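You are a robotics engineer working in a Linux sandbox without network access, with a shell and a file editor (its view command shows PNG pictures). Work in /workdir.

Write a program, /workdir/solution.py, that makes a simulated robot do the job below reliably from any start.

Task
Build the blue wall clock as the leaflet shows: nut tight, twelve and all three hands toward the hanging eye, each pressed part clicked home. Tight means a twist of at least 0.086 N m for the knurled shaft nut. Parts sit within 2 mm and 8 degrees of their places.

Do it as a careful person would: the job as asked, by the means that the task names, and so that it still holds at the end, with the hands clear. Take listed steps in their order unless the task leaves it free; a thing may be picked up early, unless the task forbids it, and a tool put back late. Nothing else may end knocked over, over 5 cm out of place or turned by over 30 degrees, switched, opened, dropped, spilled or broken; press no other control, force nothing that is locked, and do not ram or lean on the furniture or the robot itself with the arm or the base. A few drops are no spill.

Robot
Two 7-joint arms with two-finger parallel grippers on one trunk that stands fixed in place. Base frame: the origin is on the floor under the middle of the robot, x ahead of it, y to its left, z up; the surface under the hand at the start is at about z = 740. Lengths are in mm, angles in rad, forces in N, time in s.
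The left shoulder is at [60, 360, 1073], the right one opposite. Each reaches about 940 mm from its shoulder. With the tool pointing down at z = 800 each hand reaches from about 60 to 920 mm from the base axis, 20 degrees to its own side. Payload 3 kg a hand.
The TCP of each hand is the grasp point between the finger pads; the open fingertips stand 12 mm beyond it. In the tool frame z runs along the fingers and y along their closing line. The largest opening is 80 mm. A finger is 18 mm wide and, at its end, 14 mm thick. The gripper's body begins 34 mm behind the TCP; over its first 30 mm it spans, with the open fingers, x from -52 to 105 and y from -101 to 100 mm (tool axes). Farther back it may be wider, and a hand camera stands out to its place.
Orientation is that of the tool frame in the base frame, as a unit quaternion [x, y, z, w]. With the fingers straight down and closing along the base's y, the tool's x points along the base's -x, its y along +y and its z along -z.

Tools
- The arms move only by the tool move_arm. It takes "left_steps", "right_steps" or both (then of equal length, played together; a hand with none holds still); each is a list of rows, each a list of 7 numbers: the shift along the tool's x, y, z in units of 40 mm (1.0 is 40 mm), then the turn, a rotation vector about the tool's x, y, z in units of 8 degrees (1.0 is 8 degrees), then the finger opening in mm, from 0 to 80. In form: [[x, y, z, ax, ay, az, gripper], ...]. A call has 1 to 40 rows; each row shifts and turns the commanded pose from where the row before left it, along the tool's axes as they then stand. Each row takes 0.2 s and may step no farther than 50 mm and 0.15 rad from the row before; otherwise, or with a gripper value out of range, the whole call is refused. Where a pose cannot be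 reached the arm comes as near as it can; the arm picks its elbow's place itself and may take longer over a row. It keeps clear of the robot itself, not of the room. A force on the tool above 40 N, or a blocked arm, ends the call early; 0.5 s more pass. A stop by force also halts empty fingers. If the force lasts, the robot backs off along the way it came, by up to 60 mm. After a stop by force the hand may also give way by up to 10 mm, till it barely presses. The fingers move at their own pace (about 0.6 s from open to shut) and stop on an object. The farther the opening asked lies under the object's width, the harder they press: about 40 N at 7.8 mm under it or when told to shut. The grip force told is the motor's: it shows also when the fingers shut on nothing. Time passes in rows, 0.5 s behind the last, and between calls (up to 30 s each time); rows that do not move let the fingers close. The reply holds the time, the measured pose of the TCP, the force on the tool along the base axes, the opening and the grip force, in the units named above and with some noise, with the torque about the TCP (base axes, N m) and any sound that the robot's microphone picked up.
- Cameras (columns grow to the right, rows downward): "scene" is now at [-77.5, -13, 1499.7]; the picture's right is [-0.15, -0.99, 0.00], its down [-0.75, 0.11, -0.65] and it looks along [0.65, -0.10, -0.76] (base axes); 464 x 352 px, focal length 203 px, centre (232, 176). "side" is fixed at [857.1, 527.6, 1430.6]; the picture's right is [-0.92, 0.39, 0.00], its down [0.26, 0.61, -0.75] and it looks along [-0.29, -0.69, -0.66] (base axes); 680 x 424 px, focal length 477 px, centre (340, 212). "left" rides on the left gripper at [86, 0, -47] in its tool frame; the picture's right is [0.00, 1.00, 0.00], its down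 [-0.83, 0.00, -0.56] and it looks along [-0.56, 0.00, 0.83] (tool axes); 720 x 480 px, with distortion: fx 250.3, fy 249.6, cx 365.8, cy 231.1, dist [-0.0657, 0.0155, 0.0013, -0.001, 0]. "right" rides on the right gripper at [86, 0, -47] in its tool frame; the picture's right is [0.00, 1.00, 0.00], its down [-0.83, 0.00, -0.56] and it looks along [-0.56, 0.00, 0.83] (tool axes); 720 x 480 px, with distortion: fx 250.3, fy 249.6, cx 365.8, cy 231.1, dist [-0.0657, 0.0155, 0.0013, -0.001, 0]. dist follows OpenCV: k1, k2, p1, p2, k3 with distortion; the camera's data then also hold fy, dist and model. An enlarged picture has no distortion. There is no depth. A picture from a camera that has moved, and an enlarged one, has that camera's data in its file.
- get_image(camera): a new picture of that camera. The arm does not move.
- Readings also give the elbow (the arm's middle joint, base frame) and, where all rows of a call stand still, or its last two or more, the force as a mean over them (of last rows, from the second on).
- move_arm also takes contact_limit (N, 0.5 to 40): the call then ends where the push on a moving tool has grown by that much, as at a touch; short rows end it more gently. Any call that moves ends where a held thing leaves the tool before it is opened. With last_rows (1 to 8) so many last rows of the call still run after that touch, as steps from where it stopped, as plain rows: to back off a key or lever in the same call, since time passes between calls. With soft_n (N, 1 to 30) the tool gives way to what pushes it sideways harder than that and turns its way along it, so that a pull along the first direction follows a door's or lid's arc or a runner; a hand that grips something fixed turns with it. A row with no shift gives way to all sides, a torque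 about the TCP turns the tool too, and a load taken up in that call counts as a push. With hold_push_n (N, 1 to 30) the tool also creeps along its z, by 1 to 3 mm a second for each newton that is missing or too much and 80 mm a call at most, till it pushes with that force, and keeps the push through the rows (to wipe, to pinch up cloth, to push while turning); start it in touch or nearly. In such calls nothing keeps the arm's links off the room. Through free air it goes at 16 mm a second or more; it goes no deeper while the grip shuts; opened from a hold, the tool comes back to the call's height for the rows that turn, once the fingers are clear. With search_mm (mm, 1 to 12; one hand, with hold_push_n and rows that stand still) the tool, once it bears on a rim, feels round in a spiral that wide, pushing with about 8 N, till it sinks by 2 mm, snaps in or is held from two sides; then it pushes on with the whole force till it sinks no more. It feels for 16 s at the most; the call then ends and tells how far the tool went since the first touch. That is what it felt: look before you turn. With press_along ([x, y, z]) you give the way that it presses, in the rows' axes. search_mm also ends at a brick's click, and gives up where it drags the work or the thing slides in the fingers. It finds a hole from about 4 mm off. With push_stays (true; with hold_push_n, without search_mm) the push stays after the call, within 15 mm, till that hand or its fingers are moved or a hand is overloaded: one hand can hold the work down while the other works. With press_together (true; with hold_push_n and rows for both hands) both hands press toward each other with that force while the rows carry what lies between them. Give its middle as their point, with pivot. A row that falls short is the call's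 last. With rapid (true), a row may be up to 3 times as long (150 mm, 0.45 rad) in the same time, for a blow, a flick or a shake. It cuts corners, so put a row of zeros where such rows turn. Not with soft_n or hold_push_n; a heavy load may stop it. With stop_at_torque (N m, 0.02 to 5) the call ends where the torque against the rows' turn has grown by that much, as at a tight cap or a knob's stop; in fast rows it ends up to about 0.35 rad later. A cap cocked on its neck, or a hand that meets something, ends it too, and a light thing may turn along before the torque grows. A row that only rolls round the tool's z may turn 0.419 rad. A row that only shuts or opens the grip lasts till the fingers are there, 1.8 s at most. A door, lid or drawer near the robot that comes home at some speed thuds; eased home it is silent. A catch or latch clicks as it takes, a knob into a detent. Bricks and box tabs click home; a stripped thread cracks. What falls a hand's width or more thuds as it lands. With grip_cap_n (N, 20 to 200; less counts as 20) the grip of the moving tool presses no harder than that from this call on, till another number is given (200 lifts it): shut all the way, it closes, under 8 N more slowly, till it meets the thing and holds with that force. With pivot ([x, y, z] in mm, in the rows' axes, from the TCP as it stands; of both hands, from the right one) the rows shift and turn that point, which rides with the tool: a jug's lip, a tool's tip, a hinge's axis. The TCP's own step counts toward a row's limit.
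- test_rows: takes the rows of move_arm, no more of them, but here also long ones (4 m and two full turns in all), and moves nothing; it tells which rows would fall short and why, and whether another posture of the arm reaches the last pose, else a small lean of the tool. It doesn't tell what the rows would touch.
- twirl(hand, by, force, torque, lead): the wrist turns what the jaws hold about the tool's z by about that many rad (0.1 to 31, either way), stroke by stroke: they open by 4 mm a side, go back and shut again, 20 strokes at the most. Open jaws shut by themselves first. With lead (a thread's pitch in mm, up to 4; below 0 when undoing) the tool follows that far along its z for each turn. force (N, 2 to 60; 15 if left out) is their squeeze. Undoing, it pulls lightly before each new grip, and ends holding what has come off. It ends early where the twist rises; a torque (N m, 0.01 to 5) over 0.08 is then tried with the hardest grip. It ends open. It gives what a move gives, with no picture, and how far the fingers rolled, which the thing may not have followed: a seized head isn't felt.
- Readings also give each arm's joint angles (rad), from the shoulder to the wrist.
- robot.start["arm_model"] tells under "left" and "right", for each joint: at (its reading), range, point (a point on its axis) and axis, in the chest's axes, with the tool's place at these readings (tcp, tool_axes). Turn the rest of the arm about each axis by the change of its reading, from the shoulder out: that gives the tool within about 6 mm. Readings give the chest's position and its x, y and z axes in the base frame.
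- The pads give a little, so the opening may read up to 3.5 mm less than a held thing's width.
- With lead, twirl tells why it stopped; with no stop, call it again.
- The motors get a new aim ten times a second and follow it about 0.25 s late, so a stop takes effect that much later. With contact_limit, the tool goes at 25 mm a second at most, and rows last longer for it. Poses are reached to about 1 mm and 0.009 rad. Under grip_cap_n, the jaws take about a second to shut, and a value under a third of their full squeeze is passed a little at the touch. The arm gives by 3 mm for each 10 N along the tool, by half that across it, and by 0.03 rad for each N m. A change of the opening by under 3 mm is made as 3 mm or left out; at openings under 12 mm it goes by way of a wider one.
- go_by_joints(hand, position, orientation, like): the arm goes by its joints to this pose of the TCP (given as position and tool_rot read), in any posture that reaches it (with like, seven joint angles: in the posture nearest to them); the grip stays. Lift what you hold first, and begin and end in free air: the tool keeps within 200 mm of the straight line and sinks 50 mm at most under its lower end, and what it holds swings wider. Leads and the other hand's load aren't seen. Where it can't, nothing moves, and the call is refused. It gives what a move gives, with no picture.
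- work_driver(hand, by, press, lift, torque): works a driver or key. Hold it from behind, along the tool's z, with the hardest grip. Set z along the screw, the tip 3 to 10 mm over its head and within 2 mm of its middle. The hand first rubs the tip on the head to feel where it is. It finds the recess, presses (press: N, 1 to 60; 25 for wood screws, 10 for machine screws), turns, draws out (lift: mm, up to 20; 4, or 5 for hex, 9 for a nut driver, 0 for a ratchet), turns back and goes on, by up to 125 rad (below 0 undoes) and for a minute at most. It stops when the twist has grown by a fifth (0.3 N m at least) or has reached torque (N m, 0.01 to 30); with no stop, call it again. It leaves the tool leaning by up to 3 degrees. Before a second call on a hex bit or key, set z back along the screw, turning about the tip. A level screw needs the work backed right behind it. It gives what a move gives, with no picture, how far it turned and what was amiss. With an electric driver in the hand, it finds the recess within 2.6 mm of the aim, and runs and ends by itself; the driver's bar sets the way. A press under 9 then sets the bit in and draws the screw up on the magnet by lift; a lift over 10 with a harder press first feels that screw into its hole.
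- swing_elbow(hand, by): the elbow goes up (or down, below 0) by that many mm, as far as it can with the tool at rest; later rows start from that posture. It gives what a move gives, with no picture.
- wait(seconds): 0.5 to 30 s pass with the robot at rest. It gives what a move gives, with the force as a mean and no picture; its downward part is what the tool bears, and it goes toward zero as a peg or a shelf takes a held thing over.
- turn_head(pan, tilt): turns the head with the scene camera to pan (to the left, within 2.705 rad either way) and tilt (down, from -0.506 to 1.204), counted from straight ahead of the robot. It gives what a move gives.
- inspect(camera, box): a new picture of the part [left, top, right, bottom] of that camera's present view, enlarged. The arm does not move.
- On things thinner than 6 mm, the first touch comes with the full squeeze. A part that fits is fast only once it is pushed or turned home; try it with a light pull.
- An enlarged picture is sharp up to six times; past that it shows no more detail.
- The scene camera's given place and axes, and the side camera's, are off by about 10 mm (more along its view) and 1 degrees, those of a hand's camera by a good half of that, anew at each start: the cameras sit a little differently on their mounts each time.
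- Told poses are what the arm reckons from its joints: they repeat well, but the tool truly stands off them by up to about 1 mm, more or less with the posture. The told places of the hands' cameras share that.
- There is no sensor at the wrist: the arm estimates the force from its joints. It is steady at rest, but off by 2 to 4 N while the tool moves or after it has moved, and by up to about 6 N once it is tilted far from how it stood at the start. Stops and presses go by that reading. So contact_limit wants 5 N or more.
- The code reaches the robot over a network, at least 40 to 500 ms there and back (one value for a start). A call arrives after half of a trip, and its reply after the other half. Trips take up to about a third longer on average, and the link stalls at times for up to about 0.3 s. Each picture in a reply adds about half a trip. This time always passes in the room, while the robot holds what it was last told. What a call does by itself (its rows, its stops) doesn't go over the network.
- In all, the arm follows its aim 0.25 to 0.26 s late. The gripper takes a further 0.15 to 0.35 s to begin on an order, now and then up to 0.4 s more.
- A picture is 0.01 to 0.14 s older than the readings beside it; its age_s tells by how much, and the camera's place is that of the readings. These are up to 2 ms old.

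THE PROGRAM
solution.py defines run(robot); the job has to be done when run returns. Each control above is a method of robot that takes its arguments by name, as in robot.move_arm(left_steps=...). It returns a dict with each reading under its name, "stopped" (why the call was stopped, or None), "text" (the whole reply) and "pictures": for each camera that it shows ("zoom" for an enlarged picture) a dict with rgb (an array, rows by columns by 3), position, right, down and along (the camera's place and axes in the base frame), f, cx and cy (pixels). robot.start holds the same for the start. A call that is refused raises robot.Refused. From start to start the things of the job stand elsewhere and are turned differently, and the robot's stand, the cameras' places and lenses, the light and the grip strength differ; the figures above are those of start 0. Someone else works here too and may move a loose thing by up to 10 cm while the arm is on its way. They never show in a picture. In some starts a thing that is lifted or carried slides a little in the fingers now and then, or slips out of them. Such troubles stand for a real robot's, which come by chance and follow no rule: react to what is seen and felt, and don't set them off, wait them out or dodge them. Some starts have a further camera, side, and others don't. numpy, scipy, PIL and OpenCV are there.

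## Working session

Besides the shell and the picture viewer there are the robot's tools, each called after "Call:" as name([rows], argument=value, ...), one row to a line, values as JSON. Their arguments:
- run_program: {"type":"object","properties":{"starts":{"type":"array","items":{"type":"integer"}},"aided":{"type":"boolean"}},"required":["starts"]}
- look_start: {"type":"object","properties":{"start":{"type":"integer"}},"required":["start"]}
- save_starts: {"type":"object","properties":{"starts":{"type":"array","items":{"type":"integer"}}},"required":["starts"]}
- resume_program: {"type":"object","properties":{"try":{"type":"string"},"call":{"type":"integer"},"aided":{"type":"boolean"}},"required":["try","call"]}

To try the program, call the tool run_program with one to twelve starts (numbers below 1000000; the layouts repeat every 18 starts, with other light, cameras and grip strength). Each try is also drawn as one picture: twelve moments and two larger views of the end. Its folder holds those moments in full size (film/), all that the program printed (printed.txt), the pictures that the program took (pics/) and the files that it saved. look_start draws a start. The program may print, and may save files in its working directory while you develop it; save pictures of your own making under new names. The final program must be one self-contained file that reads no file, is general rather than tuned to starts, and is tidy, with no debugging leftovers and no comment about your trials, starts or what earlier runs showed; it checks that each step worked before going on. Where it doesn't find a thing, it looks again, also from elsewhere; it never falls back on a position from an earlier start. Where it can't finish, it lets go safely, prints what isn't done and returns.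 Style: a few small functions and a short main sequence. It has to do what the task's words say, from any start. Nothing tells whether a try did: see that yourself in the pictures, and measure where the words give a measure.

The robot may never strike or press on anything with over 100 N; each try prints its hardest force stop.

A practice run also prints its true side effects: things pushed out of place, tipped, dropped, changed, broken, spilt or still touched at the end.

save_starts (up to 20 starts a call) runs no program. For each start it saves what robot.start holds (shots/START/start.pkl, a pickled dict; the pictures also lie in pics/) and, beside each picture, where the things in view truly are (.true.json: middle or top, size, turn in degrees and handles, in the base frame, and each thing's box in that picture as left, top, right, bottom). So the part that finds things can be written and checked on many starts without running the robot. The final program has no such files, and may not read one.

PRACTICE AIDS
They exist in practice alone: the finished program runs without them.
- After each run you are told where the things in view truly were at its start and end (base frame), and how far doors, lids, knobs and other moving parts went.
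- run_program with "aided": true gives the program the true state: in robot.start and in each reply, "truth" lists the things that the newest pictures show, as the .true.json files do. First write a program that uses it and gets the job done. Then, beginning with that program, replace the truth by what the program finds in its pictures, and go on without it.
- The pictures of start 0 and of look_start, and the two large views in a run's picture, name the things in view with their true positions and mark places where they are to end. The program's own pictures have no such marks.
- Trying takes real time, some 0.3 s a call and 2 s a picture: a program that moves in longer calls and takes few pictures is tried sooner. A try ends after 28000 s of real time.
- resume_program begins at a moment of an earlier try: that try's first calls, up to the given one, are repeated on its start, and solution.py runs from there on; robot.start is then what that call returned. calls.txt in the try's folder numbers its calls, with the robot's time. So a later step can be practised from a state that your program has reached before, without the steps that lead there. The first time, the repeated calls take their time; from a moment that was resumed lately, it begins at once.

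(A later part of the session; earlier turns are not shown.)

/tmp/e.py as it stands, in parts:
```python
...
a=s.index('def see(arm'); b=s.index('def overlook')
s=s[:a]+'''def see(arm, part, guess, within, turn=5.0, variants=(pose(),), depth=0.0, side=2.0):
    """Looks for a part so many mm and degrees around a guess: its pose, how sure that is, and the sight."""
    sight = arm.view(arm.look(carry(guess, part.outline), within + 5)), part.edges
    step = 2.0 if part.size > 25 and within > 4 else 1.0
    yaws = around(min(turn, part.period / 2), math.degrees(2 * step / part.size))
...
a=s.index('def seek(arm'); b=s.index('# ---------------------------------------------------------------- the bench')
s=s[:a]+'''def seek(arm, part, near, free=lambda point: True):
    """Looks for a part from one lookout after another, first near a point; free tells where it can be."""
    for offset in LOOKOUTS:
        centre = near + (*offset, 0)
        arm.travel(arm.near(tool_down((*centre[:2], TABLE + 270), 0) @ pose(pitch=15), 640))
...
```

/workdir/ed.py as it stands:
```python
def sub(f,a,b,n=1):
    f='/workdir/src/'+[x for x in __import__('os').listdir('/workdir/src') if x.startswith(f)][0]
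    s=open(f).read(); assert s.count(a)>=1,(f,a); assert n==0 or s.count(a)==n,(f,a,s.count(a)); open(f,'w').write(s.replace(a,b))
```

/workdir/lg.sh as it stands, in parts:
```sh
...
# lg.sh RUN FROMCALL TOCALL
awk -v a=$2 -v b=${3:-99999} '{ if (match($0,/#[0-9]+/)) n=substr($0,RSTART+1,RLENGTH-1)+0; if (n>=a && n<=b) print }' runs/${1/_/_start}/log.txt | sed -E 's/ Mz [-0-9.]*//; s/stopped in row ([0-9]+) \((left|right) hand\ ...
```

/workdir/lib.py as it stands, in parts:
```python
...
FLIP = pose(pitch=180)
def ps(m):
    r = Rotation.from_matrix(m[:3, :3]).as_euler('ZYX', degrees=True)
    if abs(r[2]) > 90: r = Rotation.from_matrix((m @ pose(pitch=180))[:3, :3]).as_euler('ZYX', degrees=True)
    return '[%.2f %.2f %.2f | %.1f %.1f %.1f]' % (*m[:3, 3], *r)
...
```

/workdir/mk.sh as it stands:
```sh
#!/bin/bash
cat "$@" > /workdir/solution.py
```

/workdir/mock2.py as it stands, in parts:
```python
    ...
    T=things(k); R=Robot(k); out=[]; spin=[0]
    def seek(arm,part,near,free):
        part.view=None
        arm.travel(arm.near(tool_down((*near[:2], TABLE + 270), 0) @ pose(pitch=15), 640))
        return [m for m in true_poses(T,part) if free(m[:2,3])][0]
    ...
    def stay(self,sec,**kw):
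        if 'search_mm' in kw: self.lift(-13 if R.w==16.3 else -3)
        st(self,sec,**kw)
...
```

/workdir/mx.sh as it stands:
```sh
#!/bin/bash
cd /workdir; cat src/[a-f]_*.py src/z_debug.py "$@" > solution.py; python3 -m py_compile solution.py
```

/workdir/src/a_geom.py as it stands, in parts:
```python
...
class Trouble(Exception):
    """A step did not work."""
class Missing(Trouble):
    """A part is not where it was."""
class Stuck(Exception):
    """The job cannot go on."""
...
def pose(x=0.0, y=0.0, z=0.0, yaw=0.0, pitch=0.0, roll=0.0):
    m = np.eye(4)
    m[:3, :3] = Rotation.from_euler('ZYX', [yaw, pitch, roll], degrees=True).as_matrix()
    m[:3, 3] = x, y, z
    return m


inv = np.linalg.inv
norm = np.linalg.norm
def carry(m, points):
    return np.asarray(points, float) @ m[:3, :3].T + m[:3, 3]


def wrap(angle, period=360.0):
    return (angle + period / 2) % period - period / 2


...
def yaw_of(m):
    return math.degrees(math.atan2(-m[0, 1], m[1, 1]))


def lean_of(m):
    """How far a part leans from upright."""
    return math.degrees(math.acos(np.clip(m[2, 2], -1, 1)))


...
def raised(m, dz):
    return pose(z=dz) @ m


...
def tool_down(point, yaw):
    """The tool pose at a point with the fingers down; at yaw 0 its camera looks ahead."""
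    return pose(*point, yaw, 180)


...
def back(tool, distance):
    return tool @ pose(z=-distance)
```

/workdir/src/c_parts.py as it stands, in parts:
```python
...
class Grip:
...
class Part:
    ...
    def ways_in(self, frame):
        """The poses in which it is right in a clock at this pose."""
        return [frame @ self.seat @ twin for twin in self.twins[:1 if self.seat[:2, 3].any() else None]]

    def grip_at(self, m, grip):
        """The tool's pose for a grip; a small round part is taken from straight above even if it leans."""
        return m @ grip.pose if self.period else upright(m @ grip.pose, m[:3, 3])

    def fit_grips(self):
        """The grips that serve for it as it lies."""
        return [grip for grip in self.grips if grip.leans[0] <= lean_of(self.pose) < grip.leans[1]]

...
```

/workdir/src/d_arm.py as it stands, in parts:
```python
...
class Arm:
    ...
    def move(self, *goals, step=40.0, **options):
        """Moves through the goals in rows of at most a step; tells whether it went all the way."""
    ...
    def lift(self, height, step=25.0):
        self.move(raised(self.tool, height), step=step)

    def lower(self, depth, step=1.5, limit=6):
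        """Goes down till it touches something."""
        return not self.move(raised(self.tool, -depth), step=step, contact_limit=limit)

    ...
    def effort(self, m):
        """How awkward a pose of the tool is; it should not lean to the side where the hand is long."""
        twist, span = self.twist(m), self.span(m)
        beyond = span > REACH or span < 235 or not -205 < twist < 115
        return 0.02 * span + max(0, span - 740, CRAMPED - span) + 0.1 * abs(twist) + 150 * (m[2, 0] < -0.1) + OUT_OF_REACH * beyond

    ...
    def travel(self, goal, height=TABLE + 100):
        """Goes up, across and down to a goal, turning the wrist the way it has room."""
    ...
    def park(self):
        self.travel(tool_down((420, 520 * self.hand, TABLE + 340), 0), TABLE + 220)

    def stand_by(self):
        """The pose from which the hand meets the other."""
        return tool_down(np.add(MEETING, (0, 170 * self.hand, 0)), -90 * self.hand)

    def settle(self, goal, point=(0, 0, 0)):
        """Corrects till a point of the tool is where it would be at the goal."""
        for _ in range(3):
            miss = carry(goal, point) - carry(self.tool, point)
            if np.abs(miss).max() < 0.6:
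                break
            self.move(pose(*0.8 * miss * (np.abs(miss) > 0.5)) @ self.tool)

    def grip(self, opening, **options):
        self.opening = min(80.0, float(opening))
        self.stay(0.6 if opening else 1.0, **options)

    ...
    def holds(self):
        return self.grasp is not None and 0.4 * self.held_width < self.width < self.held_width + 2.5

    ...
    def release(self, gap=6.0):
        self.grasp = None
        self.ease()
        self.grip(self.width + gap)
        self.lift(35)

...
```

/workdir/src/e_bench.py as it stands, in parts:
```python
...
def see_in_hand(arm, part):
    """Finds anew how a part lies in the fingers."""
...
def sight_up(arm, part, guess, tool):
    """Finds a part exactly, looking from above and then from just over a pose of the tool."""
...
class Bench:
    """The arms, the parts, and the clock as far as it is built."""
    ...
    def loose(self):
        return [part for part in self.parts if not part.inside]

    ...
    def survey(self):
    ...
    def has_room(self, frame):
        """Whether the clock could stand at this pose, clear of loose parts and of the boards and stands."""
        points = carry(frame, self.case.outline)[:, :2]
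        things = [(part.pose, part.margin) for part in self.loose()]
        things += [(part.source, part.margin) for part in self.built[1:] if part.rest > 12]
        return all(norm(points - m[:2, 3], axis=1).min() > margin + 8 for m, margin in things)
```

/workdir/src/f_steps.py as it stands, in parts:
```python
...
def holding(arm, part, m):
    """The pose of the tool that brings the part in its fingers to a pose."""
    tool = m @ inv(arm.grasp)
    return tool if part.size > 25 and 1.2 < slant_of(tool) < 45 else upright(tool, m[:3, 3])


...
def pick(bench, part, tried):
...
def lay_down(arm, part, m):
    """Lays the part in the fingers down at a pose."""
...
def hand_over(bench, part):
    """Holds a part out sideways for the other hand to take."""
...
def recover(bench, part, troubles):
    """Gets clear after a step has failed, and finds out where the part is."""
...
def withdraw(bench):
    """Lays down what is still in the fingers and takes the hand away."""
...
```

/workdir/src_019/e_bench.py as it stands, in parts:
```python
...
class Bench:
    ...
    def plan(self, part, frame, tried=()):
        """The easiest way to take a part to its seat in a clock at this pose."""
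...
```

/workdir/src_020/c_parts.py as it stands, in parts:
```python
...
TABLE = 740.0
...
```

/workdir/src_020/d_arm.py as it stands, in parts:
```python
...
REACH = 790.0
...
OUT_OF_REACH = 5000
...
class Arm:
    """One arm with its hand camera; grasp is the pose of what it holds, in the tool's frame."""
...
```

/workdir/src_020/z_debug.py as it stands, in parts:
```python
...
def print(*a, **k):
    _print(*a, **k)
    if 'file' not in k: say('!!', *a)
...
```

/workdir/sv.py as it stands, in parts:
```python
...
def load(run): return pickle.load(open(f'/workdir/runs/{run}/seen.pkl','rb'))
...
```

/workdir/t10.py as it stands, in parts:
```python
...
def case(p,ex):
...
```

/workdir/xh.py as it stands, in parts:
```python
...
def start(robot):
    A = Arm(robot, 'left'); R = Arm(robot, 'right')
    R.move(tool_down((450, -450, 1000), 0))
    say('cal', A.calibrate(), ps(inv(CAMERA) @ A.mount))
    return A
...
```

```bash
cd /workdir && python3 - <<'E'
from ed import sub
sub('f_','''    part.pose = sight_up(arm, part, plan.first, part.grip_at(plan.first, grip))
    if grip not in part.fit_grips() or abs(wrap(yaw_of(part.pose) - yaw_of(plan.first))) > 25:
''','''    seen = sight_up(arm, part, plan.first, part.grip_at(plan.first, grip))
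    part.pose = min((seen @ twin for twin in part.twins), key=lambda m: angle_between(m, plan.first))
    if grip not in part.fit_grips() or angle_between(part.pose, plan.first) > 25:
''')
sub('a_','''def level(m):''','''def angle_between(a, b):
    return math.degrees(Rotation.from_matrix(a[:3, :3].T @ b[:3, :3]).magnitude())


def level(m):''')
sub('f_','''    part.pose = arm.tool @ arm.grasp
    part.doubt = 6
    arm.release()
''','''    part.pose = m
    arm.release()
''')
sub('f_','''        giver.grasp = None
        giver.grip(giver.width + 8)
    finally:
        for arm in sorted(bench.arms, key=Arm.holds):
            if not arm.holds():
                arm.grip(arm.width + 8)
            arm.move(back(arm.tool, 60), arm.stand_by())
        bench.arm = taker if taker.holds() else giver
        bench.arm.other.park()
''','''        giver.grasp, bench.arm, bench.above = None, taker, None
    finally:
        idle = bench.arm.other
        idle.grip(idle.width + 8)
        idle.move(back(idle.tool, 60), idle.stand_by())
        idle.park()
    taker.move(taker.stand_by())
''')
sub('f_','''    if isinstance(troubles[-1], Missing):''','''    if slipped or isinstance(troubles[-1], Missing):''')
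sub('f_','''bench.has_room(pose(*shift) @ bench.case.pose)''','''bench.has_room(bench.case, pose(*shift) @ bench.case.pose)''')
sub('f_','''        shifts = sorted(itertools.product(range(-120, 31, 10), range(-120, 121, 10)), key=norm)
        for reach, shift in itertools.product((REACH - 35, REACH - 15), shifts):''','''        for reach, shift in itertools.product((REACH - 35, REACH - 15), SHIFTS):''')
sub('e_','''

# An arm takes''','''

SHIFTS = sorted(itertools.product(range(-120, 31, 10), range(-120, 121, 10)), key=norm)

# An arm takes''')
sub('f_''','''< 7:
            return z''','''< 7:
            part.pose = m
            return z''')
sub('f_','''            raise Missing('it hangs on the shaft')''','''            part.inside = False
            raise Trouble('it hangs on the shaft')''')
sub('e_','''        last = min((m @ grip.pose for m in part.ways_in(frame)), key=placer.effort)
        return plan._replace(cost=plan.cost + placer.effort(last) * grip.fits, placer=placer, last=last)
''','''        ends = [m @ grip.pose for m in part.ways_in(frame)] if grip.fits else [placer.stand_by()]
        last = min(ends, key=placer.effort)
        return plan._replace(cost=plan.cost + placer.effort(last), placer=placer, last=last)
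''')
sub('e_','''        part.doubt = 22
        part.pose = seek(self.arm, part, np.r_[part.pose[:2, 3], TABLE + 20],
                         lambda point: norm(np.subtract(taken, point), axis=1).min() > 6)
''','''        part.doubt, part.astray = 22, True
        part.pose = seek(self.arm, part, np.r_[part.pose[:2, 3], TABLE + 20],
                         lambda point: norm(np.subtract(taken, point), axis=1).min() > 6)
        if any(grip.then for grip in part.grips):
            examine(self.arm, part)
''')
sub('e_','''def clutter(''','''def examine(arm, part):
    """Looks at a fallen part from its side, which tells which way up it lies."""
    sides = [tool_down((*part.pose[:2, 3], TABLE + 42), yaw_of(part.pose) + turn) @ pose(x=30) for turn in (0, 180)]
    for tool in sorted(sides, key=arm.effort):
        with contextlib.suppress(Missing):
            if arm.effort(tool) < OUT_OF_REACH and part.doubt:
                part.pose, part.doubt = sight_up(arm, part, part.pose, tool), 0


def clutter(''')
sub('e_','''        near = pose(*first[:3, 3], np.clip(turn, -25, 25)) @ pose(*-guess[:3, 3]) @ tool
''','''        near = pose(*first[:3, 3], np.clip(turn, -25, 25)) @ pose(*-guess[:3, 3]) @ tool
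''')
sub('e_','''            if part.doubt:
                cost += 250''','''            if part.astray:
                cost += 250''')
sub('c_p','''    inside: bool = False
''','''    astray: bool = False    # it has fallen or been moved, and may lie among other things
    inside: bool = False
''')
sub('c_p','''lies=slants, doubt=6)''','''lies=slants, doubt=6, astray=True)''')
sub('e_','''    def has_room(self, frame):
        """Whether the clock could stand at this pose, clear of loose parts and of the boards and stands."""
        points = carry(frame, self.case.outline)[:, :2]
        things = [(part.pose, part.margin) for part in self.loose()]
        things += [(part.source, part.margin) for part in self.built[1:] if part.rest > 12]
        return all(norm(points - m[:2, 3], axis=1).min() > margin + 8 for m, margin in things)
''','''    def has_room(self, part, m):
        """Whether a part could lie at a pose, clear of the clock, the loose parts, and the boards and stands."""
        points = carry(m, part.outline)[:, :2]
        things = [(other.pose, other.margin) for other in [self.case, *self.loose()] if other is not part]
        things += [(other.source, other.margin) for other in self.built[1:] if other.rest > 12]
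        return all(norm(points - at[:2, 3], axis=1).min() > margin + 8 for at, margin in things)

    def free_place(self, part):
        """Where the hand in the fingers can be laid down: on the mat, near where the movement lay."""
        for shift in SHIFTS:
            places = [pose(*self.movement.source[:2, 3] + shift, TABLE + 1.4, yaw) @ pose(y=-20) for yaw in range(0, 360, 45)]
            for m in sorted(places, key=lambda m: self.arm.effort(m @ inv(self.arm.grasp))):
                if self.has_room(part, m) and self.arm.effort(m @ inv(self.arm.grasp)) < OUT_OF_REACH:
                    return m
        raise Stuck(f'there is no room to lay the {part.name} down')
''')
sub('c_p','''18, 4.4), np.eye(4)),''','''18, 4.4), np.eye(4),
             margin=90),''')
sub('z_','''p.doubt, p.stand, p.sounds) for p''','''p.doubt, p.stand, p.sounds, p.astray) for p''')
sub('z_','''p.doubt, p.stand, p.sounds = S''','''p.doubt, p.stand, p.sounds, p.astray = S''')
sub('z_','''grasp=a.grasp, held_width=a.held_width)''','''grasp=a.grasp, held_width=a.held_width, hold=a.hold and a.hold.__dict__ | dict(then=None))''')
sub('z_','''fasten check recover'.split()''','''fasten height_in_seat recover hand_over'.split()''')
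sub('z_','''if name == 'check':''','''if name == 'height_in_seat':''')
E
cat > y5.py <<'E'

def which(robot):
    for k in range(18):
        s = pickle.load(open(f'/workdir/shots/{k}/start.pkl', 'rb'))
        if np.allclose(s['left_position'], robot.start['left_position'], atol=.3) and np.allclose(s['right_position'], robot.start['right_position'], atol=.3): return k

TRUE = {'stud':'hour stud','short':'short clock hand','long':'long clock hand','sweep':'sweep hand'}
def truth(arm, part, near):
    T = [t for t in arm.robot.wait(seconds=.5).get('truth', []) if t['name'] == TRUE[part.name.split()[0]]]
    if T:
        t = min(T, key=lambda t: norm(t['centre'] - near)); say('TRUTH', part.name, t['centre'], 'yaw', t['yaw'], 'tilt', t['tilt'], 'in tool', carry(inv(arm.tool), t['centre']))
_rf = reach_for
def reach_for(arm, part, grip):
    try: _rf(arm, part, grip)
    finally:
        arm.robot.get_image(camera='scene'); arm.robot.get_image(camera=arm.side)
        truth(arm, part, part.pose[:3, 3]); say('   believed', ps(part.pose), 'in tool', carry(inv(arm.tool), part.pose[:3, 3]))

def upset(bench, part, how):
    """Lay or drop a part the wrong way up."""
    pick(bench, part, []); arm = bench.arm; home = part.source
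    if how == 'flip':
        if 'stud' in part.name: nxt = Grip(FLIP @ tool_down((0, 0, 15), 0), 14, 2.2, fits=False)
        else:
            g = [g for g in part.grips if g.then and np.allclose(g.pose, FLIP @ arm.hold.pose)][0].then
            nxt = Grip(FLIP @ g.pose, g.opening, g.width, fits=False)
        arm.hold = dataclasses.replace(arm.hold, then=nxt)
        hand_over(bench, part); arm = bench.arm
        arm.grasp = arm.grasp @ FLIP; m = bench.free_place(part); arm.grasp = arm.grasp @ FLIP
        lay_down(arm, part, raised(m, 1.5 * ('stud' in part.name)) @ FLIP)
    else:
        m = bench.free_place(part)
        arm.travel(raised(holding(arm, part, m), how + 7)); arm.stay(.4); arm.grasp = None; arm.grip(arm.width + 6); part.pose = m; arm.lift(30)
    return home

def trials(robot, k):
    bench = Bench(robot); bench.survey(); P = {p.name: p for p in bench.parts}
    globals()['room_needed'] = lambda *a: None; Bench.find_clock = lambda *a: None; bench.case.pose0 = bench.case.pose
    _bp = best_plan
    globals()['best_plan'] = lambda t, p, f: _bp(t, p, pose(*p.stand[:2, 3], TABLE))
    order = {0: [('stud at 12', 'flip'), ('long hand', 'flip')], 1: [('stud at 12', 3), ('stud at 3', 40), ('sweep hand', 'flip')],
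             2: [('short hand', 'flip'), ('stud at 12', 45), ('stud at 3', 30)]}[k % 3]
    for name, how in order:
        part = P[name]; say('TRIAL', name, how); tried = []; troubles = [Missing()]
        try: home = upset(bench, part, how)
        except Trouble as e: say('UPSET FAILED', e); home = part.source; troubles = [e]
        while len(troubles) < 4:
            try:
                recover(bench, part, troubles); say('FOUND', ps(part.pose), 'lean %.0f' % lean_of(part.pose)); truth(bench.arm, part, part.pose[:3, 3])
                while True:
                    if not bench.arm.holds(): pick(bench, part, tried)
                    if bench.arm.hold.then: hand_over(bench, part)
                    elif bench.arm.hold.fits: break
                    else: lay_down(bench.arm, part, bench.free_place(part))
                arm = bench.arm; see_in_hand(arm, part); truth(arm, part, carry(arm.tool, arm.grasp[:3, 3]))
                if 'stud' in name: home = pose(*home[:3, 3], yaw_of(arm.tool @ arm.grasp))
                arm.travel(raised(holding(arm, part, home), 20)); arm.settle(raised(holding(arm, part, home), 9), arm.grasp[:3, 3]); arm.lower(10)
                if (arm.tool @ arm.grasp - home)[2, 3] > 3: arm.stay(1, hold_push_n=8, search_mm=3)
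                say('HOME', ps(inv(home) @ arm.tool @ arm.grasp)); arm.release(); part.pose = home
                robot.get_image(camera=arm.side); truth(arm, part, home[:3, 3])
                break
            except Trouble as e:
                print('trouble', e); troubles.append(e)
    withdraw(bench)

def main(robot):
    k = which(robot); say('START', k)
    trials(robot, k)
E
./mk.sh src/[a-f]_*.py; sed -i 's/def grab(b,p,plan): R.w=plan.grip.width; \(.*\)g0(b,p,plan)/def grab(b,p,plan,*a): R.w=plan.grip.width; \1g0(b,p,plan,*a)/; s/def seek(arm,part,near,free):/def seek(arm,part,near,free=lambda p:1):/' mock2.py; python3 mock2.py 0 3 10 2>&1 | tail -20
```

```text
The clock is built.
0 597s 326 calls span 775 cpu 0 movR92 batR59 rubR81 diaL57 braR88 nutR78 stuR81 stuR47 stuL63 DRAG[-40, 20] diaL53 stuL70 shoR66 lonR58 sweR58 bezR56
The clock is built.
3 560s 311 calls span 669 cpu 0 movL55 batL51 rubL50 diaL38 braL51 nutL50 stuL49 stuR50 stuR51 stuR43 shoR52 lonR52 sweR53 bezR50
The clock is built.
10 603s 334 calls span 775 cpu 0 DRAG[-40, 30] casL60 movL73 batL63 rubL68 diaL53 braL67 nutL66 DRAG[-40, 10] diaL48 stuL67 stuL57 stuL52 stuL57 shoL59 lonL86 sweR99 bezR55
```

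```bash
cd /workdir && ./mx.sh y5.py
```

```text
(no output)
```

Call:
run_program(starts=[3,4,5,7,8,9], aided=true)

```text
start 3: the program crashed; ended at 253 s after 216 calls; force stops 0; side effects: bc minute is still touched; picture: runs/021_start3/film.png
truly, at the start (base frame, mm): wooden clock case middle [571.0, 8.0, 751.0], turned -94.0 degrees; rubber shaft washer middle [407.0, 195.0, 760.0], turned -90.0 degrees; blue dial pan middle [556.0, 197.0, 760.0], turned -81.0 degrees; brass shaft washer middle [407.0, 140.0, 760.0], turned -90.0 degrees; quartz clock movement middle [407.0, -16.0, 759.0], turned 170.0 degrees; clock battery middle [321.0, 297.0, 747.0], turned 7.0 degrees; knurled shaft nut middle [407.0, 85.0, 762.0], turned -90.0 degrees; hour stud middle [393.0, -142.0, 761.0], turned -78.0 degrees; hour stud middle [350.0, -151.0, 761.0], turned -78.0 degrees; hour stud middle [402.0, -185.0, 761.0], turned -78.0 degrees; hour stud middle [359.0, -194.0, 761.0], turned -78.0 degrees; short clock hand middle [384.0, -243.0, 760.0], turned -78.0 degrees; long clock hand middle [404.0, -295.0, 760.0], turned -78.0 degrees; sweep hand middle [412.0, -350.0, 761.0], turned -78.0 degrees; glazed clock bezel middle [568.0, -237.0, 747.0], turned -92.0 degrees; hands board middle [394.0, -256.0, 750.0], turned -78.0 degrees
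truly, at the end (base frame, mm): wooden clock case middle [571.0, 8.0, 751.0], turned -94.0 degrees; rubber shaft washer middle [407.0, 195.0, 760.0], turned -90.0 degrees; blue dial pan middle [556.0, 197.0, 760.0], turned -81.0 degrees; brass shaft washer middle [407.0, 140.0, 760.0], turned -90.0 degrees; quartz clock movement middle [407.0, -16.0, 759.0], turned 170.0 degrees; clock battery middle [321.0, 297.0, 747.0], turned 7.0 degrees; knurled shaft nut middle [407.0, 85.0, 762.0], turned -90.0 degrees; hour stud middle [393.0, -142.0, 761.0], turned -78.0 degrees; hour stud middle [348.0, -10.0, 745.0], turned -58.0 degrees; hour stud middle [402.0, -185.0, 761.0], turned -78.0 degrees; hour stud middle [359.0, -194.0, 761.0], turned -78.0 degrees; short clock hand middle [384.0, -243.0, 760.0], turned -78.0 degrees; long clock hand middle [421.0, 526.0, 1073.0], turned 92.0 degrees; sweep hand middle [412.0, -350.0, 761.0], turned -78.0 degrees; glazed clock bezel middle [568.0, -237.0, 747.0], turned -92.0 degrees; dial rest middle [556.0, 197.0, 746.0], turned -81.0 degrees
trouble the right arm did not get through
trouble the right arm did not get through
trouble it lies otherwise than thought
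Traceback (most recent call last):
  File "solution.py", line 1479, in run
    try: main(Spy(robot))
         ~~~~^^^^^^^^^^^^
  File "solution.py", line 1549, in main
    trials(robot, k)
    ~~~~~~^^^^^^^^^^
  File "solution.py", line 1530, in trials
    recover(bench, part, troubles); say('FOUND', ps(part.pose), 'lean %.0f' % lean_of(part.pose)); truth(bench.arm, part, part.pose[:3, 3])
    ~~~~~~~^^^^^^^^^^^^^^^^^^^^^^^
  File "solution.py", line 1442, in g
    out = f(bench, *a, **k)
  File "solution.py", line 1315, in recover
    bench.find_again(part)
    ~~~~~~~~~~~~~~~~^^^^^^
  File "solution.py", line 994, in find_again
    part.pose = seek(self.arm, part, np.r_[part.pose[:2, 3], TABLE + 20],
                ~~~~^^^^^^^^^^^^^^^^^^^^^^^^^^^^^^^^^^^^^^^^^^^^^^^^^^^^^
  File "solution.py", line 894, in seek
    raise Stuck(f'the {part.name} is not to be seen')
<run_path>.Stuck: the long hand is not to be seen

start 4: the program crashed; ended at 360 s after 225 calls; force stops 0; side effects: none; picture: runs/021_start4/film.png
truly, at the start (base frame, mm): wooden clock case middle [646.0, -2.0, 751.0], turned -87.0 degrees; rubber shaft washer middle [465.0, 188.0, 760.0], turned -92.0 degrees; blue dial pan middle [612.0, 159.0, 760.0], turned -101.0 degrees; brass shaft washer middle [463.0, 133.0, 760.0], turned -92.0 degrees; quartz clock movement middle [640.0, -161.0, 759.0], turned -174.0 degrees; clock battery middle [403.0, 152.0, 747.0], turned -97.0 degrees; knurled shaft nut middle [462.0, 78.0, 762.0], turned -92.0 degrees; hour stud middle [473.0, -64.0, 761.0], turned -89.0 degrees; hour stud middle [429.0, -65.0, 761.0], turned -89.0 degrees; hour stud middle [474.0, -108.0, 761.0], turned -89.0 degrees; hour stud middle [430.0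, -109.0, 761.0], turned -89.0 degrees; short clock hand middle [446.0, -161.0, 760.0], turned -89.0 degrees; long clock hand middle [456.0, -216.0, 760.0], turned -89.0 degrees; sweep hand middle [453.0, -271.0, 761.0], turned -89.0 degrees; glazed clock bezel middle [716.0, -326.0, 747.0], turned 23.0 degrees; dial rest middle [612.0, 159.0, 746.0], turned -101.0 degrees
truly, at the end (base frame, mm): wooden clock case middle [646.0, -2.0, 751.0], turned -87.0 degrees; rubber shaft washer middle [465.0, 188.0, 760.0], turned -92.0 degrees; blue dial pan middle [612.0, 159.0, 760.0], turned -101.0 degrees; brass shaft washer middle [463.0, 133.0, 760.0], turned -92.0 degrees; quartz clock movement middle [640.0, -161.0, 759.0], turned -174.0 degrees; clock battery middle [403.0, 152.0, 747.0], turned -97.0 degrees; knurled shaft nut middle [462.0, 78.0, 762.0], turned -92.0 degrees; hour stud middle [469.0, -64.0, 761.0], turned -89.0 degrees; hour stud middle [589.0, -158.0, 745.0], turned -99.0 degrees; hour stud middle [469.0, -108.0, 761.0], turned -89.0 degrees; hour stud middle [426.0, -108.0, 761.0], turned 137.0 degrees; short clock hand middle [442.0, -161.0, 760.0], turned -89.0 degrees; long clock hand middle [451.0, -216.0, 760.0], turned -89.0 degrees; sweep hand middle [449.0, -271.0, 761.0], turned -89.0 degrees; glazed clock bezel middle [716.0, -326.0, 747.0], turned 23.0 degrees; short diver strap middle [528.0, 541.0, 762.0], turned -90.0 degrees
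trouble it is not where it was
trouble it is not where it was
Traceback (most recent call last):
  File "solution.py", line 1479, in run
    try: main(Spy(robot))
         ~~~~^^^^^^^^^^^^
  File "solution.py", line 1549, in main
    trials(robot, k)
    ~~~~~~^^^^^^^^^^
  File "solution.py", line 1530, in trials
    recover(bench, part, troubles); say('FOUND', ps(part.pose), 'lean %.0f' % lean_of(part.pose)); truth(bench.arm, part, part.pose[:3, 3])
    ~~~~~~~^^^^^^^^^^^^^^^^^^^^^^^
  File "solution.py", line 1442, in g
    out = f(bench, *a, **k)
  File "solution.py", line 1315, in recover
    bench.find_again(part)
    ~~~~~~~~~~~~~~~~^^^^^^
  File "solution.py", line 994, in find_again
    part.pose = seek(self.arm, part, np.r_[part.pose[:2, 3], TABLE + 20],
                ~~~~^^^^^^^^^^^^^^^^^^^^^^^^^^^^^^^^^^^^^^^^^^^^^^^^^^^^^
  File "solution.py", line 894, in seek
    raise Stuck(f'the {part.name} is not to be seen')
<run_path>.Stuck: the stud at 3 is not to be seen

start 5: the program ran to its end; ended at 446 s after 284 calls; force stops 0; side effects: none; picture: runs/021_start5/film.png
truly, at the start (base frame, mm): wooden clock case middle [729.0, 135.0, 751.0], turned -90.0 degrees; rubber shaft washer middle [548.0, 343.0, 760.0], turned -87.0 degrees; blue dial pan middle [725.0, 360.0, 760.0], turned -76.0 degrees; brass shaft washer middle [551.0, 288.0, 760.0], turned -87.0 degrees; quartz clock movement middle [585.0, 115.0, 759.0], turned -34.0 degrees; clock battery middle [588.0, 513.0, 747.0], turned 81.0 degrees; knurled shaft nut middle [553.0, 233.0, 762.0], turned -87.0 degrees; hour stud middle [540.0, 11.0, 761.0], turned -89.0 degrees; hour stud middle [496.0, 9.0, 761.0], turned -89.0 degrees; hour stud middle [542.0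, -33.0, 761.0], turned -89.0 degrees; hour stud middle [498.0, -35.0, 761.0], turned -89.0 degrees; short clock hand middle [514.0, -87.0, 760.0], turned -89.0 degrees; long clock hand middle [524.0, -142.0, 760.0], turned -89.0 degrees; sweep hand middle [522.0, -197.0, 761.0], turned -89.0 degrees; glazed clock bezel middle [774.0, -80.0, 747.0], turned -174.0 degrees; washer board middle [549.0, 333.0, 750.0], turned -87.0 degrees
truly, at the end (base frame, mm): wooden clock case middle [729.0, 135.0, 751.0], turned -90.0 degrees; rubber shaft washer middle [548.0, 343.0, 760.0], turned -87.0 degrees; blue dial pan middle [725.0, 360.0, 760.0], turned -76.0 degrees; brass shaft washer middle [551.0, 288.0, 760.0], turned -87.0 degrees; quartz clock movement middle [585.0, 115.0, 759.0], turned -34.0 degrees; clock battery middle [588.0, 513.0, 747.0], turned 81.0 degrees; knurled shaft nut middle [553.0, 233.0, 762.0], turned -87.0 degrees; hour stud middle [537.0, 13.0, 761.0], turned -88.0 degrees; hour stud middle [493.0, 11.0, 761.0], turned -134.0 degrees; hour stud middle [538.0, -31.0, 761.0], turned -88.0 degrees; hour stud middle [495.0, -32.0, 761.0], turned -43.0 degrees; short clock hand middle [511.0, -84.0, 760.0], turned -87.0 degrees; long clock hand middle [522.0, -139.0, 760.0], turned -88.0 degrees; sweep hand middle [521.0, -194.0, 761.0], turned -88.0 degrees; glazed clock bezel middle [774.0, -80.0, 747.0], turned -174.0 degrees; knurled pillar nut middle [685.0, -473.0, 827.0], turned -90.0 degrees
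solution.py:672: UserWarning: Gimbal lock detected. Setting third angle to zero since it is not possible to uniquely determine all angles.
  reply = self.read(self.robot.move_arm(**{f'{self.side}_steps': rows}, **options))

start 7: the program ran to its end; ended at 319 s after 268 calls; force stops 0; side effects: none; picture: runs/021_start7/film.png
truly, at the start (base frame, mm): wooden clock case middle [596.0, 42.0, 751.0], turned -104.0 degrees; rubber shaft washer middle [407.0, 245.0, 760.0], turned -90.0 degrees; blue dial pan middle [585.0, 228.0, 760.0], turned -77.0 degrees; brass shaft washer middle [407.0, 190.0, 760.0], turned -90.0 degrees; quartz clock movement middle [404.0, 46.0, 759.0], turned -144.0 degrees; clock battery middle [323.0, 342.0, 747.0], turned 23.0 degrees; knurled shaft nut middle [407.0, 135.0, 762.0], turned -90.0 degrees; hour stud middle [412.0, -42.0, 761.0], turned -86.0 degrees; hour stud middle [369.0, -45.0, 761.0], turned -86.0 degrees; hour stud middle [416.0, -85.0, 761.0], turned -86.0 degrees; hour stud middle [372.0, -88.0, 761.0], turned -86.0 degrees; short clock hand middle [390.0, -140.0, 760.0], turned -86.0 degrees; long clock hand middle [403.0, -195.0, 760.0], turned -86.0 degrees; sweep hand middle [403.0, -250.0, 761.0], turned -86.0 degrees; glazed clock bezel middle [631.0, -214.0, 747.0], turned -174.0 degrees; dial rest middle [585.0, 228.0, 746.0], turned -77.0 degrees
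truly, at the end (base frame, mm): wooden clock case middle [596.0, 42.0, 751.0], turned -104.0 degrees; rubber shaft washer middle [407.0, 245.0, 760.0], turned -90.0 degrees; blue dial pan middle [585.0, 228.0, 760.0], turned -77.0 degrees; brass shaft washer middle [407.0, 190.0, 760.0], turned -90.0 degrees; quartz clock movement middle [404.0, 46.0, 759.0], turned -144.0 degrees; clock battery middle [323.0, 342.0, 747.0], turned 23.0 degrees; knurled shaft nut middle [407.0, 135.0, 762.0], turned -90.0 degrees; hour stud middle [412.0, -41.0, 761.0], turned -86.0 degrees; hour stud middle [368.0, -45.0, 761.0], turned -27.0 degrees; hour stud middle [415.0, -85.0, 761.0], turned -86.0 degrees; hour stud middle [371.0, -89.0, 761.0], turned 154.0 degrees; short clock hand middle [390.0, -140.0, 760.0], turned -86.0 degrees; long clock hand middle [403.0, -195.0, 760.0], turned -86.0 degrees; sweep hand middle [401.0, -245.0, 757.0], turned 177.0 degrees; glazed clock bezel middle [631.0, -214.0, 747.0], turned -174.0 degrees; knurled pillar nut middle [535.0, -573.0, 827.0], turned -90.0 degrees
solution.py:672: UserWarning: Gimbal lock detected. Setting third angle to zero since it is not possible to uniquely determine all angles.
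  reply = self.read(self.robot.move_arm(**{f'{self.side}_steps': rows}, **options))
trouble the fingers did not close on it
trouble the fingers did not close on it
trouble it is not where it was

start 8: the program crashed; ended at 184 s after 155 calls; force stops 0; side effects: bc hour is still touched; picture: runs/021_start8/film.png
truly, at the start (base frame, mm): wooden clock case middle [672.0, 117.0, 751.0], turned 148.0 degrees; rubber shaft washer middle [446.0, 400.0, 760.0], turned -100.0 degrees; blue dial pan middle [654.0, 353.0, 760.0], turned -120.0 degrees; brass shaft washer middle [436.0, 346.0, 760.0], turned -100.0 degrees; quartz clock movement middle [432.0, 200.0, 759.0], turned -76.0 degrees; clock battery middle [385.0, 504.0, 747.0], turned -161.0 degrees; knurled shaft nut middle [426.0, 292.0, 762.0], turned -100.0 degrees; hour stud middle [489.0, 110.0, 761.0], turned -95.0 degrees; hour stud middle [446.0, 114.0, 761.0], turned -95.0 degrees; hour stud middle [485.0, 66.0, 761.0], turned -95.0 degrees; hour stud middle [442.0, 70.0, 761.0], turned -95.0 degrees; short clock hand middle [451.0, 16.0, 760.0], turned -95.0 degrees; long clock hand middle [455.0, -40.0, 760.0], turned -95.0 degrees; sweep hand middle [447.0, -94.0, 761.0], turned -95.0 degrees; glazed clock bezel middle [739.0, -111.0, 747.0], turned 156.0 degrees; washer board middle [444.0, 391.0, 750.0], turned -100.0 degrees
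truly, at the end (base frame, mm): wooden clock case middle [672.0, 117.0, 751.0], turned 148.0 degrees; rubber shaft washer middle [446.0, 400.0, 760.0], turned -100.0 degrees; blue dial pan middle [654.0, 353.0, 760.0], turned -120.0 degrees; brass shaft washer middle [436.0, 346.0, 760.0], turned -100.0 degrees; quartz clock movement middle [432.0, 200.0, 759.0], turned -76.0 degrees; clock battery middle [385.0, 504.0, 747.0], turned -161.0 degrees; knurled shaft nut middle [426.0, 292.0, 762.0], turned -100.0 degrees; hour stud middle [489.0, 110.0, 761.0], turned -95.0 degrees; hour stud middle [446.0, 114.0, 761.0], turned -95.0 degrees; hour stud middle [485.0, 66.0, 761.0], turned -95.0 degrees; hour stud middle [442.0, 70.0, 761.0], turned -95.0 degrees; short clock hand middle [413.0, 517.0, 1072.0], turned 89.0 degrees; long clock hand middle [455.0, -40.0, 760.0], turned -95.0 degrees; sweep hand middle [447.0, -94.0, 761.0], turned -95.0 degrees; glazed clock bezel middle [739.0, -111.0, 747.0], turned 156.0 degrees; hands board middle [457.0, 0.0, 750.0], turned -95.0 degrees
Traceback (most recent call last):
  File "solution.py", line 1479, in run
    try: main(Spy(robot))
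         ~~~~^^^^^^^^^^^^
  File "solution.py", line 1549, in main
    trials(robot, k)
    ~~~~~~^^^^^^^^^^
  File "solution.py", line 1530, in trials
    recover(bench, part, troubles); say('FOUND', ps(part.pose), 'lean %.0f' % lean_of(part.pose)); truth(bench.arm, part, part.pose[:3, 3])
    ~~~~~~~^^^^^^^^^^^^^^^^^^^^^^^
  File "solution.py", line 1442, in g
    out = f(bench, *a, **k)
  File "solution.py", line 1315, in recover
    bench.find_again(part)
    ~~~~~~~~~~~~~~~~^^^^^^
  File "solution.py", line 994, in find_again
    part.pose = seek(self.arm, part, np.r_[part.pose[:2, 3], TABLE + 20],
                ~~~~^^^^^^^^^^^^^^^^^^^^^^^^^^^^^^^^^^^^^^^^^^^^^^^^^^^^^
  File "solution.py", line 894, in seek
    raise Stuck(f'the {part.name} is not to be seen')
<run_path>.Stuck: the short hand is not to be seen

start 9: the program crashed; ended at 377 s after 286 calls; force stops 0; side effects: bc minute is still touched; picture: runs/021_start9/film.png
truly, at the start (base frame, mm): wooden clock case middle [701.0, 29.0, 751.0], turned -82.0 degrees; rubber shaft washer middle [501.0, 265.0, 760.0], turned -80.0 degrees; blue dial pan middle [707.0, 220.0, 760.0], turned -92.0 degrees; brass shaft washer middle [510.0, 211.0, 760.0], turned -80.0 degrees; quartz clock movement middle [697.0, 349.0, 759.0], turned -69.0 degrees; clock battery middle [426.0, 389.0, 747.0], turned -97.0 degrees; knurled shaft nut middle [520.0, 157.0, 762.0], turned -80.0 degrees; hour stud middle [560.0, 47.0, 761.0], turned -91.0 degrees; hour stud middle [516.0, 47.0, 761.0], turned -91.0 degrees; hour stud middle [559.0, 3.0, 761.0], turned -91.0 degrees; hour stud middle [515.0, 3.0, 761.0], turned -91.0 degrees; short clock hand middle [529.0, -50.0, 760.0], turned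 -91.0 degrees; long clock hand middle [537.0, -105.0, 760.0], turned -91.0 degrees; sweep hand middle [532.0, -160.0, 761.0], turned -91.0 degrees; glazed clock bezel middle [690.0, -172.0, 747.0], turned 75.0 degrees; washer board middle [503.0, 255.0, 750.0], turned -80.0 degrees
truly, at the end (base frame, mm): wooden clock case middle [701.0, 29.0, 751.0], turned -82.0 degrees; rubber shaft washer middle [501.0, 265.0, 760.0], turned -80.0 degrees; blue dial pan middle [707.0, 220.0, 760.0], turned -92.0 degrees; brass shaft washer middle [510.0, 211.0, 760.0], turned -80.0 degrees; quartz clock movement middle [697.0, 349.0, 759.0], turned -69.0 degrees; clock battery middle [426.0, 389.0, 747.0], turned -97.0 degrees; knurled shaft nut middle [520.0, 157.0, 762.0], turned -80.0 degrees; hour stud middle [560.0, 45.0, 761.0], turned -92.0 degrees; hour stud middle [517.0, 46.0, 761.0], turned -92.0 degrees; hour stud middle [559.0, 1.0, 761.0], turned 88.0 degrees; hour stud middle [516.0, 2.0, 761.0], turned -92.0 degrees; short clock hand middle [529.0, -51.0, 760.0], turned -91.0 degrees; long clock hand middle [421.0, 517.0, 1073.0], turned 89.0 degrees; sweep hand middle [531.0, -161.0, 761.0], turned -92.0 degrees; glazed clock bezel middle [690.0, -172.0, 747.0], turned 75.0 degrees; hands board middle [535.0, -67.0, 750.0], turned -92.0 degrees
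solution.py:672: UserWarning: Gimbal lock detected. Setting third angle to zero since it is not possible to uniquely determine all angles.
  reply = self.read(self.robot.move_arm(**{f'{self.side}_steps': rows}, **options))
Traceback (most recent call last):
  File "solution.py", line 1479, in run
    try: main(Spy(robot))
         ~~~~^^^^^^^^^^^^
  File "solution.py", line 1549, in main
    trials(robot, k)
    ~~~~~~^^^^^^^^^^
  File "solution.py", line 1530, in trials
    recover(bench, part, troubles); say('FOUND', ps(part.pose), 'lean %.0f' % lean_of(part.pose)); truth(bench.arm, part, part.pose[:3, 3])
    ~~~~~~~^^^^^^^^^^^^^^^^^^^^^^^
  File "solution.py", line 1442, in g
    out = f(bench, *a, **k)
  File "solution.py", line 1315, in recover
    bench.find_again(part)
    ~~~~~~~~~~~~~~~~^^^^^^
  File "solution.py", line 994, in find_again
    part.pose = seek(self.arm, part, np.r_[part.pose[:2, 3], TABLE + 20],
                ~~~~^^^^^^^^^^^^^^^^^^^^^^^^^^^^^^^^^^^^^^^^^^^^^^^^^^^^^
  File "solution.py", line 894, in seek
    raise Stuck(f'the {part.name} is not to be seen')
<run_path>.Stuck: the long hand is not to be seen
```

```bash
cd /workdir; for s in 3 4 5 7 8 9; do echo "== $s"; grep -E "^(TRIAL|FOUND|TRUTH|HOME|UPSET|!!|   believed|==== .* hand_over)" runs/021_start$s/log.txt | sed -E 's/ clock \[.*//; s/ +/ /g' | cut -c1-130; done
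```

```text
== 3
TRIAL stud at 12 flip
==== #88 hand_over stud at 12
TRUTH stud at 12 [431.0, -12.0, 914.0] yaw -177.0 tilt 89 in tool [ 0.38 -0.13 12.9 ]
 believed [430.68 -9.46 914.40 | 61.8 89.6 -28.9] in tool [-1.000e-02 1.700e-01 1.544e+01]
!! trouble the right arm did not get through
FOUND [397.82 -39.95 752.21 | 80.8 88.8 1.2] lean 89
TRUTH stud at 12 [348.0, -10.0, 745.0] yaw -58.0 tilt 180 in tool [ 75.95 -2.88 131.2 ]
!! trouble the right arm did not get through
FOUND [397.82 -39.95 752.21 | 80.8 88.8 1.2] lean 89
TRUTH stud at 12 [348.0, -10.0, 745.0] yaw -58.0 tilt 180 in tool [ 80.96 -16.89 157.3 ]
!! trouble it lies otherwise than thought
TRIAL long hand flip
==== #149 hand_over long hand
TRUTH long hand [430.0, 13.0, 943.0] yaw -3.0 tilt 90 in tool [-1.21 1.01 6.8 ]
 believed [429.20 11.90 919.62 | -0.3 0.5 89.8] in tool [22.17 0.38 7.92]
UPSET FAILED the fingers did not close on it
== 4
TRIAL stud at 12 3
FOUND [580.34 -158.44 748.52 | 1.6 0.0 0.0] lean 0
TRUTH stud at 12 [579.0, -158.0, 745.0] yaw 136.0 tilt 0 in tool [-29.46 -0.07 68. ]
TRUTH stud at 12 [579.0, -157.0, 754.0] yaw 136.0 tilt 0 in tool [ 4.91 0.41 13.43]
HOME [-2.08 3.12 -0.16 | 0.9 -0.3 -0.6]
TRUTH stud at 12 [426.0, -108.0, 761.0] yaw 137.0 tilt 0 in tool [ 4.09 1. 48.32]
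TRIAL stud at 3 40
FOUND [649.83 -274.12 778.54 | 140.0 -46.2 1.4] lean 134
TRUTH stud at 3 [589.0, -158.0, 745.0] yaw -99.0 tilt 90 in tool [-141.6 -66.42 237.11]
!! trouble it is not where it was
FOUND [619.30 -201.96 784.90 | -81.5 -84.2 0.0] lean 96
TRUTH stud at 3 [589.0, -158.0, 745.0] yaw -99.0 tilt 90 in tool [108.34 -23.3 100.84]
!! trouble it is not where it was
== 5
TRIAL short hand flip
==== #85 hand_over short hand
TRUTH short hand [430.0, 12.0, 936.0] yaw 0.0 tilt 90 in tool [7.07 0.53 5.83]
 believed [429.97 10.29 920.91 | 179.7 -0.2 89.8] in tool [22.15 0.55 7.6 ]
FOUND [517.83 124.74 741.83 | -45.4 -0.3 -4.1] lean 176
TRUTH short hand [529.0, 136.0, 741.0] yaw 135.0 tilt 176 in tool [-30.3 15.69 67.88]
==== #133 hand_over short hand
TRUTH short hand [430.0, -11.0, 935.0] yaw 0.0 tilt 90 in tool [6.76 0.47 6.64]
 believed [429.51 -9.75 918.96 | 179.7 -0.6 89.6] in tool [22.81 0.81 7.76]
TRUTH short hand [530.0, 137.0, 750.0] yaw -45.0 tilt 1 in tool [-14.19 0.27 10.82]
HOME [-0.61 -0.18 -0.70 | 0.3 -0.8 0.1]
TRUTH short hand [513.0, -87.0, 760.0] yaw -88.0 tilt 0 in tool [-13.52 0.61 46.7 ]
TRIAL stud at 12 45
FOUND [521.76 109.32 748.58 | -1.5 0.0 0.0] lean 0
TRUTH stud at 12 [521.0, 109.0, 745.0] yaw -134.0 tilt 0 in tool [-30.53 -0.47 66.48]
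TRUTH stud at 12 [521.0, 109.0, 754.0] yaw -134.0 tilt 0 in tool [ 4.08 0.08 12.39]
HOME [-0.68 2.85 -1.24 | -0.4 -0.3 0.3]
TRUTH stud at 12 [493.0, 11.0, 761.0] yaw -133.0 tilt 0 in tool [ 3.59 0.42 44.33]
TRIAL stud at 3 30
FOUND [521.61 108.86 747.89 | -3.8 0.0 0.0] lean 0
TRUTH stud at 3 [522.0, 109.0, 745.0] yaw -43.0 tilt 0 in tool [-31.71 0.47 66.9 ]
TRUTH stud at 3 [521.0, 109.0, 753.0] yaw -43.0 tilt 0 in tool [-3.42 0.35 12.61]
HOME [0.01 0.18 -0.31 | 0.1 -0.3 -0.2]
TRUTH stud at 3 [495.0, -32.0, 761.0] yaw -43.0 tilt 0 in tool [-4.090e+00 3.000e-02 4.762e+01]
== 7
TRIAL stud at 12 3
FOUND [341.83 51.15 748.83 | 2.3 0.0 0.0] lean 0
TRUTH stud at 12 [342.0, 51.0, 745.0] yaw 154.0 tilt 0 in tool [-30.33 0.78 65.98]
TRUTH stud at 12 [342.0, 51.0, 754.0] yaw 154.0 tilt 0 in tool [ 4.72 0.32 11.98]
HOME [-0.28 0.26 -0.24 | -0.1 0.2 0.2]
TRUTH stud at 12 [371.0, -89.0, 761.0] yaw 154.0 tilt 0 in tool [ 4.75 -0.29 47.72]
TRIAL stud at 3 40
FOUND [342.40 50.20 748.42 | 1.4 0.0 0.0] lean 0
TRUTH stud at 3 [342.0, 50.0, 745.0] yaw -26.0 tilt 0 in tool [-30.64 -1.38 69.27]
TRUTH stud at 3 [342.0, 50.0, 755.0] yaw -26.0 tilt 1 in tool [ 5.41 0.36 11.29]
HOME [-0.00 0.14 -0.21 | -0.4 -0.2 -0.2]
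TRUTH stud at 3 [368.0, -45.0, 761.0] yaw -27.0 tilt 0 in tool [ 5.8 -0.3 45.99]
TRIAL sweep hand flip
==== #180 hand_over sweep hand
TRUTH sweep hand [429.0, 10.0, 941.0] yaw 0.0 tilt 90 in tool [ 3.8 -0.04 7.6 ]
 believed [429.07 10.13 921.52 | 180.0 -0.3 89.8] in tool [23.28 0.03 7.47]
UPSET FAILED the fingers did not close on it
FOUND [429.07 10.13 921.52 | 180.0 -0.3 89.8] lean 90
TRUTH sweep hand [429.0, 11.0, 975.0] yaw 0.0 tilt 89 in tool [-21.33 -1.41 10.05]
==== #206 hand_over sweep hand
TRUTH sweep hand [431.0, 11.0, 940.0] yaw -1.0 tilt 89 in tool [ 3.54 -0.52 7.93]
 believed [431.23 10.83 920.68 | 179.7 -0.3 89.5] in tool [22.86 -0.1 8.25]
!! trouble the fingers did not close on it
FOUND [431.23 10.83 920.68 | 179.7 -0.3 89.5] lean 91
TRUTH sweep hand [431.0, 11.0, 973.0] yaw -1.0 tilt 90 in tool [-19.74 -0.4 9.92]
==== #231 hand_over sweep hand
TRUTH sweep hand [430.0, 10.0, 940.0] yaw 0.0 tilt 89 in tool [3.46 0.26 8.62]
 believed [430.25 10.24 920.66 | 0.1 0.0 89.9] in tool [22.8 0.41 8.48]
!! trouble the fingers did not close on it
FOUND [382.97 -251.39 760.48 | -86.0 0.0 0.0] lean 0
TRUTH sweep hand [401.0, -245.0, 757.0] yaw 177.0 tilt 90 in tool [-19.55 3.96 51.06]
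!! trouble it is not where it was
== 8
TRIAL short hand flip
==== #86 hand_over short hand
TRUTH short hand [430.0, 12.0, 936.0] yaw -2.0 tilt 90 in tool [6.74 0.07 6.36]
 believed [430.23 10.59 920.03 | 179.1 -0.7 89.4] in tool [22.69 0.64 7.91]
UPSET FAILED the fingers did not close on it
== 9
TRIAL stud at 12 flip
==== #122 hand_over stud at 12
TRUTH stud at 12 [430.0, -10.0, 915.0] yaw -180.0 tilt 90 in tool [ 0.44 -0.46 13.9 ]
 believed [430.03 -8.17 915.15 | 86.7 -89.7 3.3] in tool [ 0.29 -0.49 15.73]
FOUND [590.98 225.40 743.19 | 0.2 -0.1 0.3] lean 180
TRUTH stud at 12 [591.0, 225.0, 745.0] yaw 29.0 tilt 180 in tool [-2.961e+01 6.000e-02 7.384e+01]
==== #171 hand_over stud at 12
TRUTH stud at 12 [430.0, -12.0, 919.0] yaw 20.0 tilt 89 in tool [-2.9 -0.09 11.5 ]
 believed [430.33 -15.59 920.03 | 0.2 -0.2 89.9] in tool [-3.93 -0.4 7.9 ]
TRUTH stud at 12 [430.0, -166.0, 909.0] yaw 88.0 tilt 0 in tool [-3.48 0.24 10.61]
HOME [-0.37 -1.17 -1.14 | 0.3 -0.7 -0.1]
TRUTH stud at 12 [559.0, 1.0, 761.0] yaw 88.0 tilt 0 in tool [-4.55 -2.11 44.47]
TRIAL long hand flip
==== #215 hand_over long hand
TRUTH long hand [428.0, 10.0, 943.0] yaw 0.0 tilt 90 in tool [ 0.12 -1.31 7.91]
 believed [428.73 10.33 920.30 | 179.4 -0.1 90.0] in tool [22.82 -0.61 7.51]
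UPSET FAILED the fingers did not close on it
```

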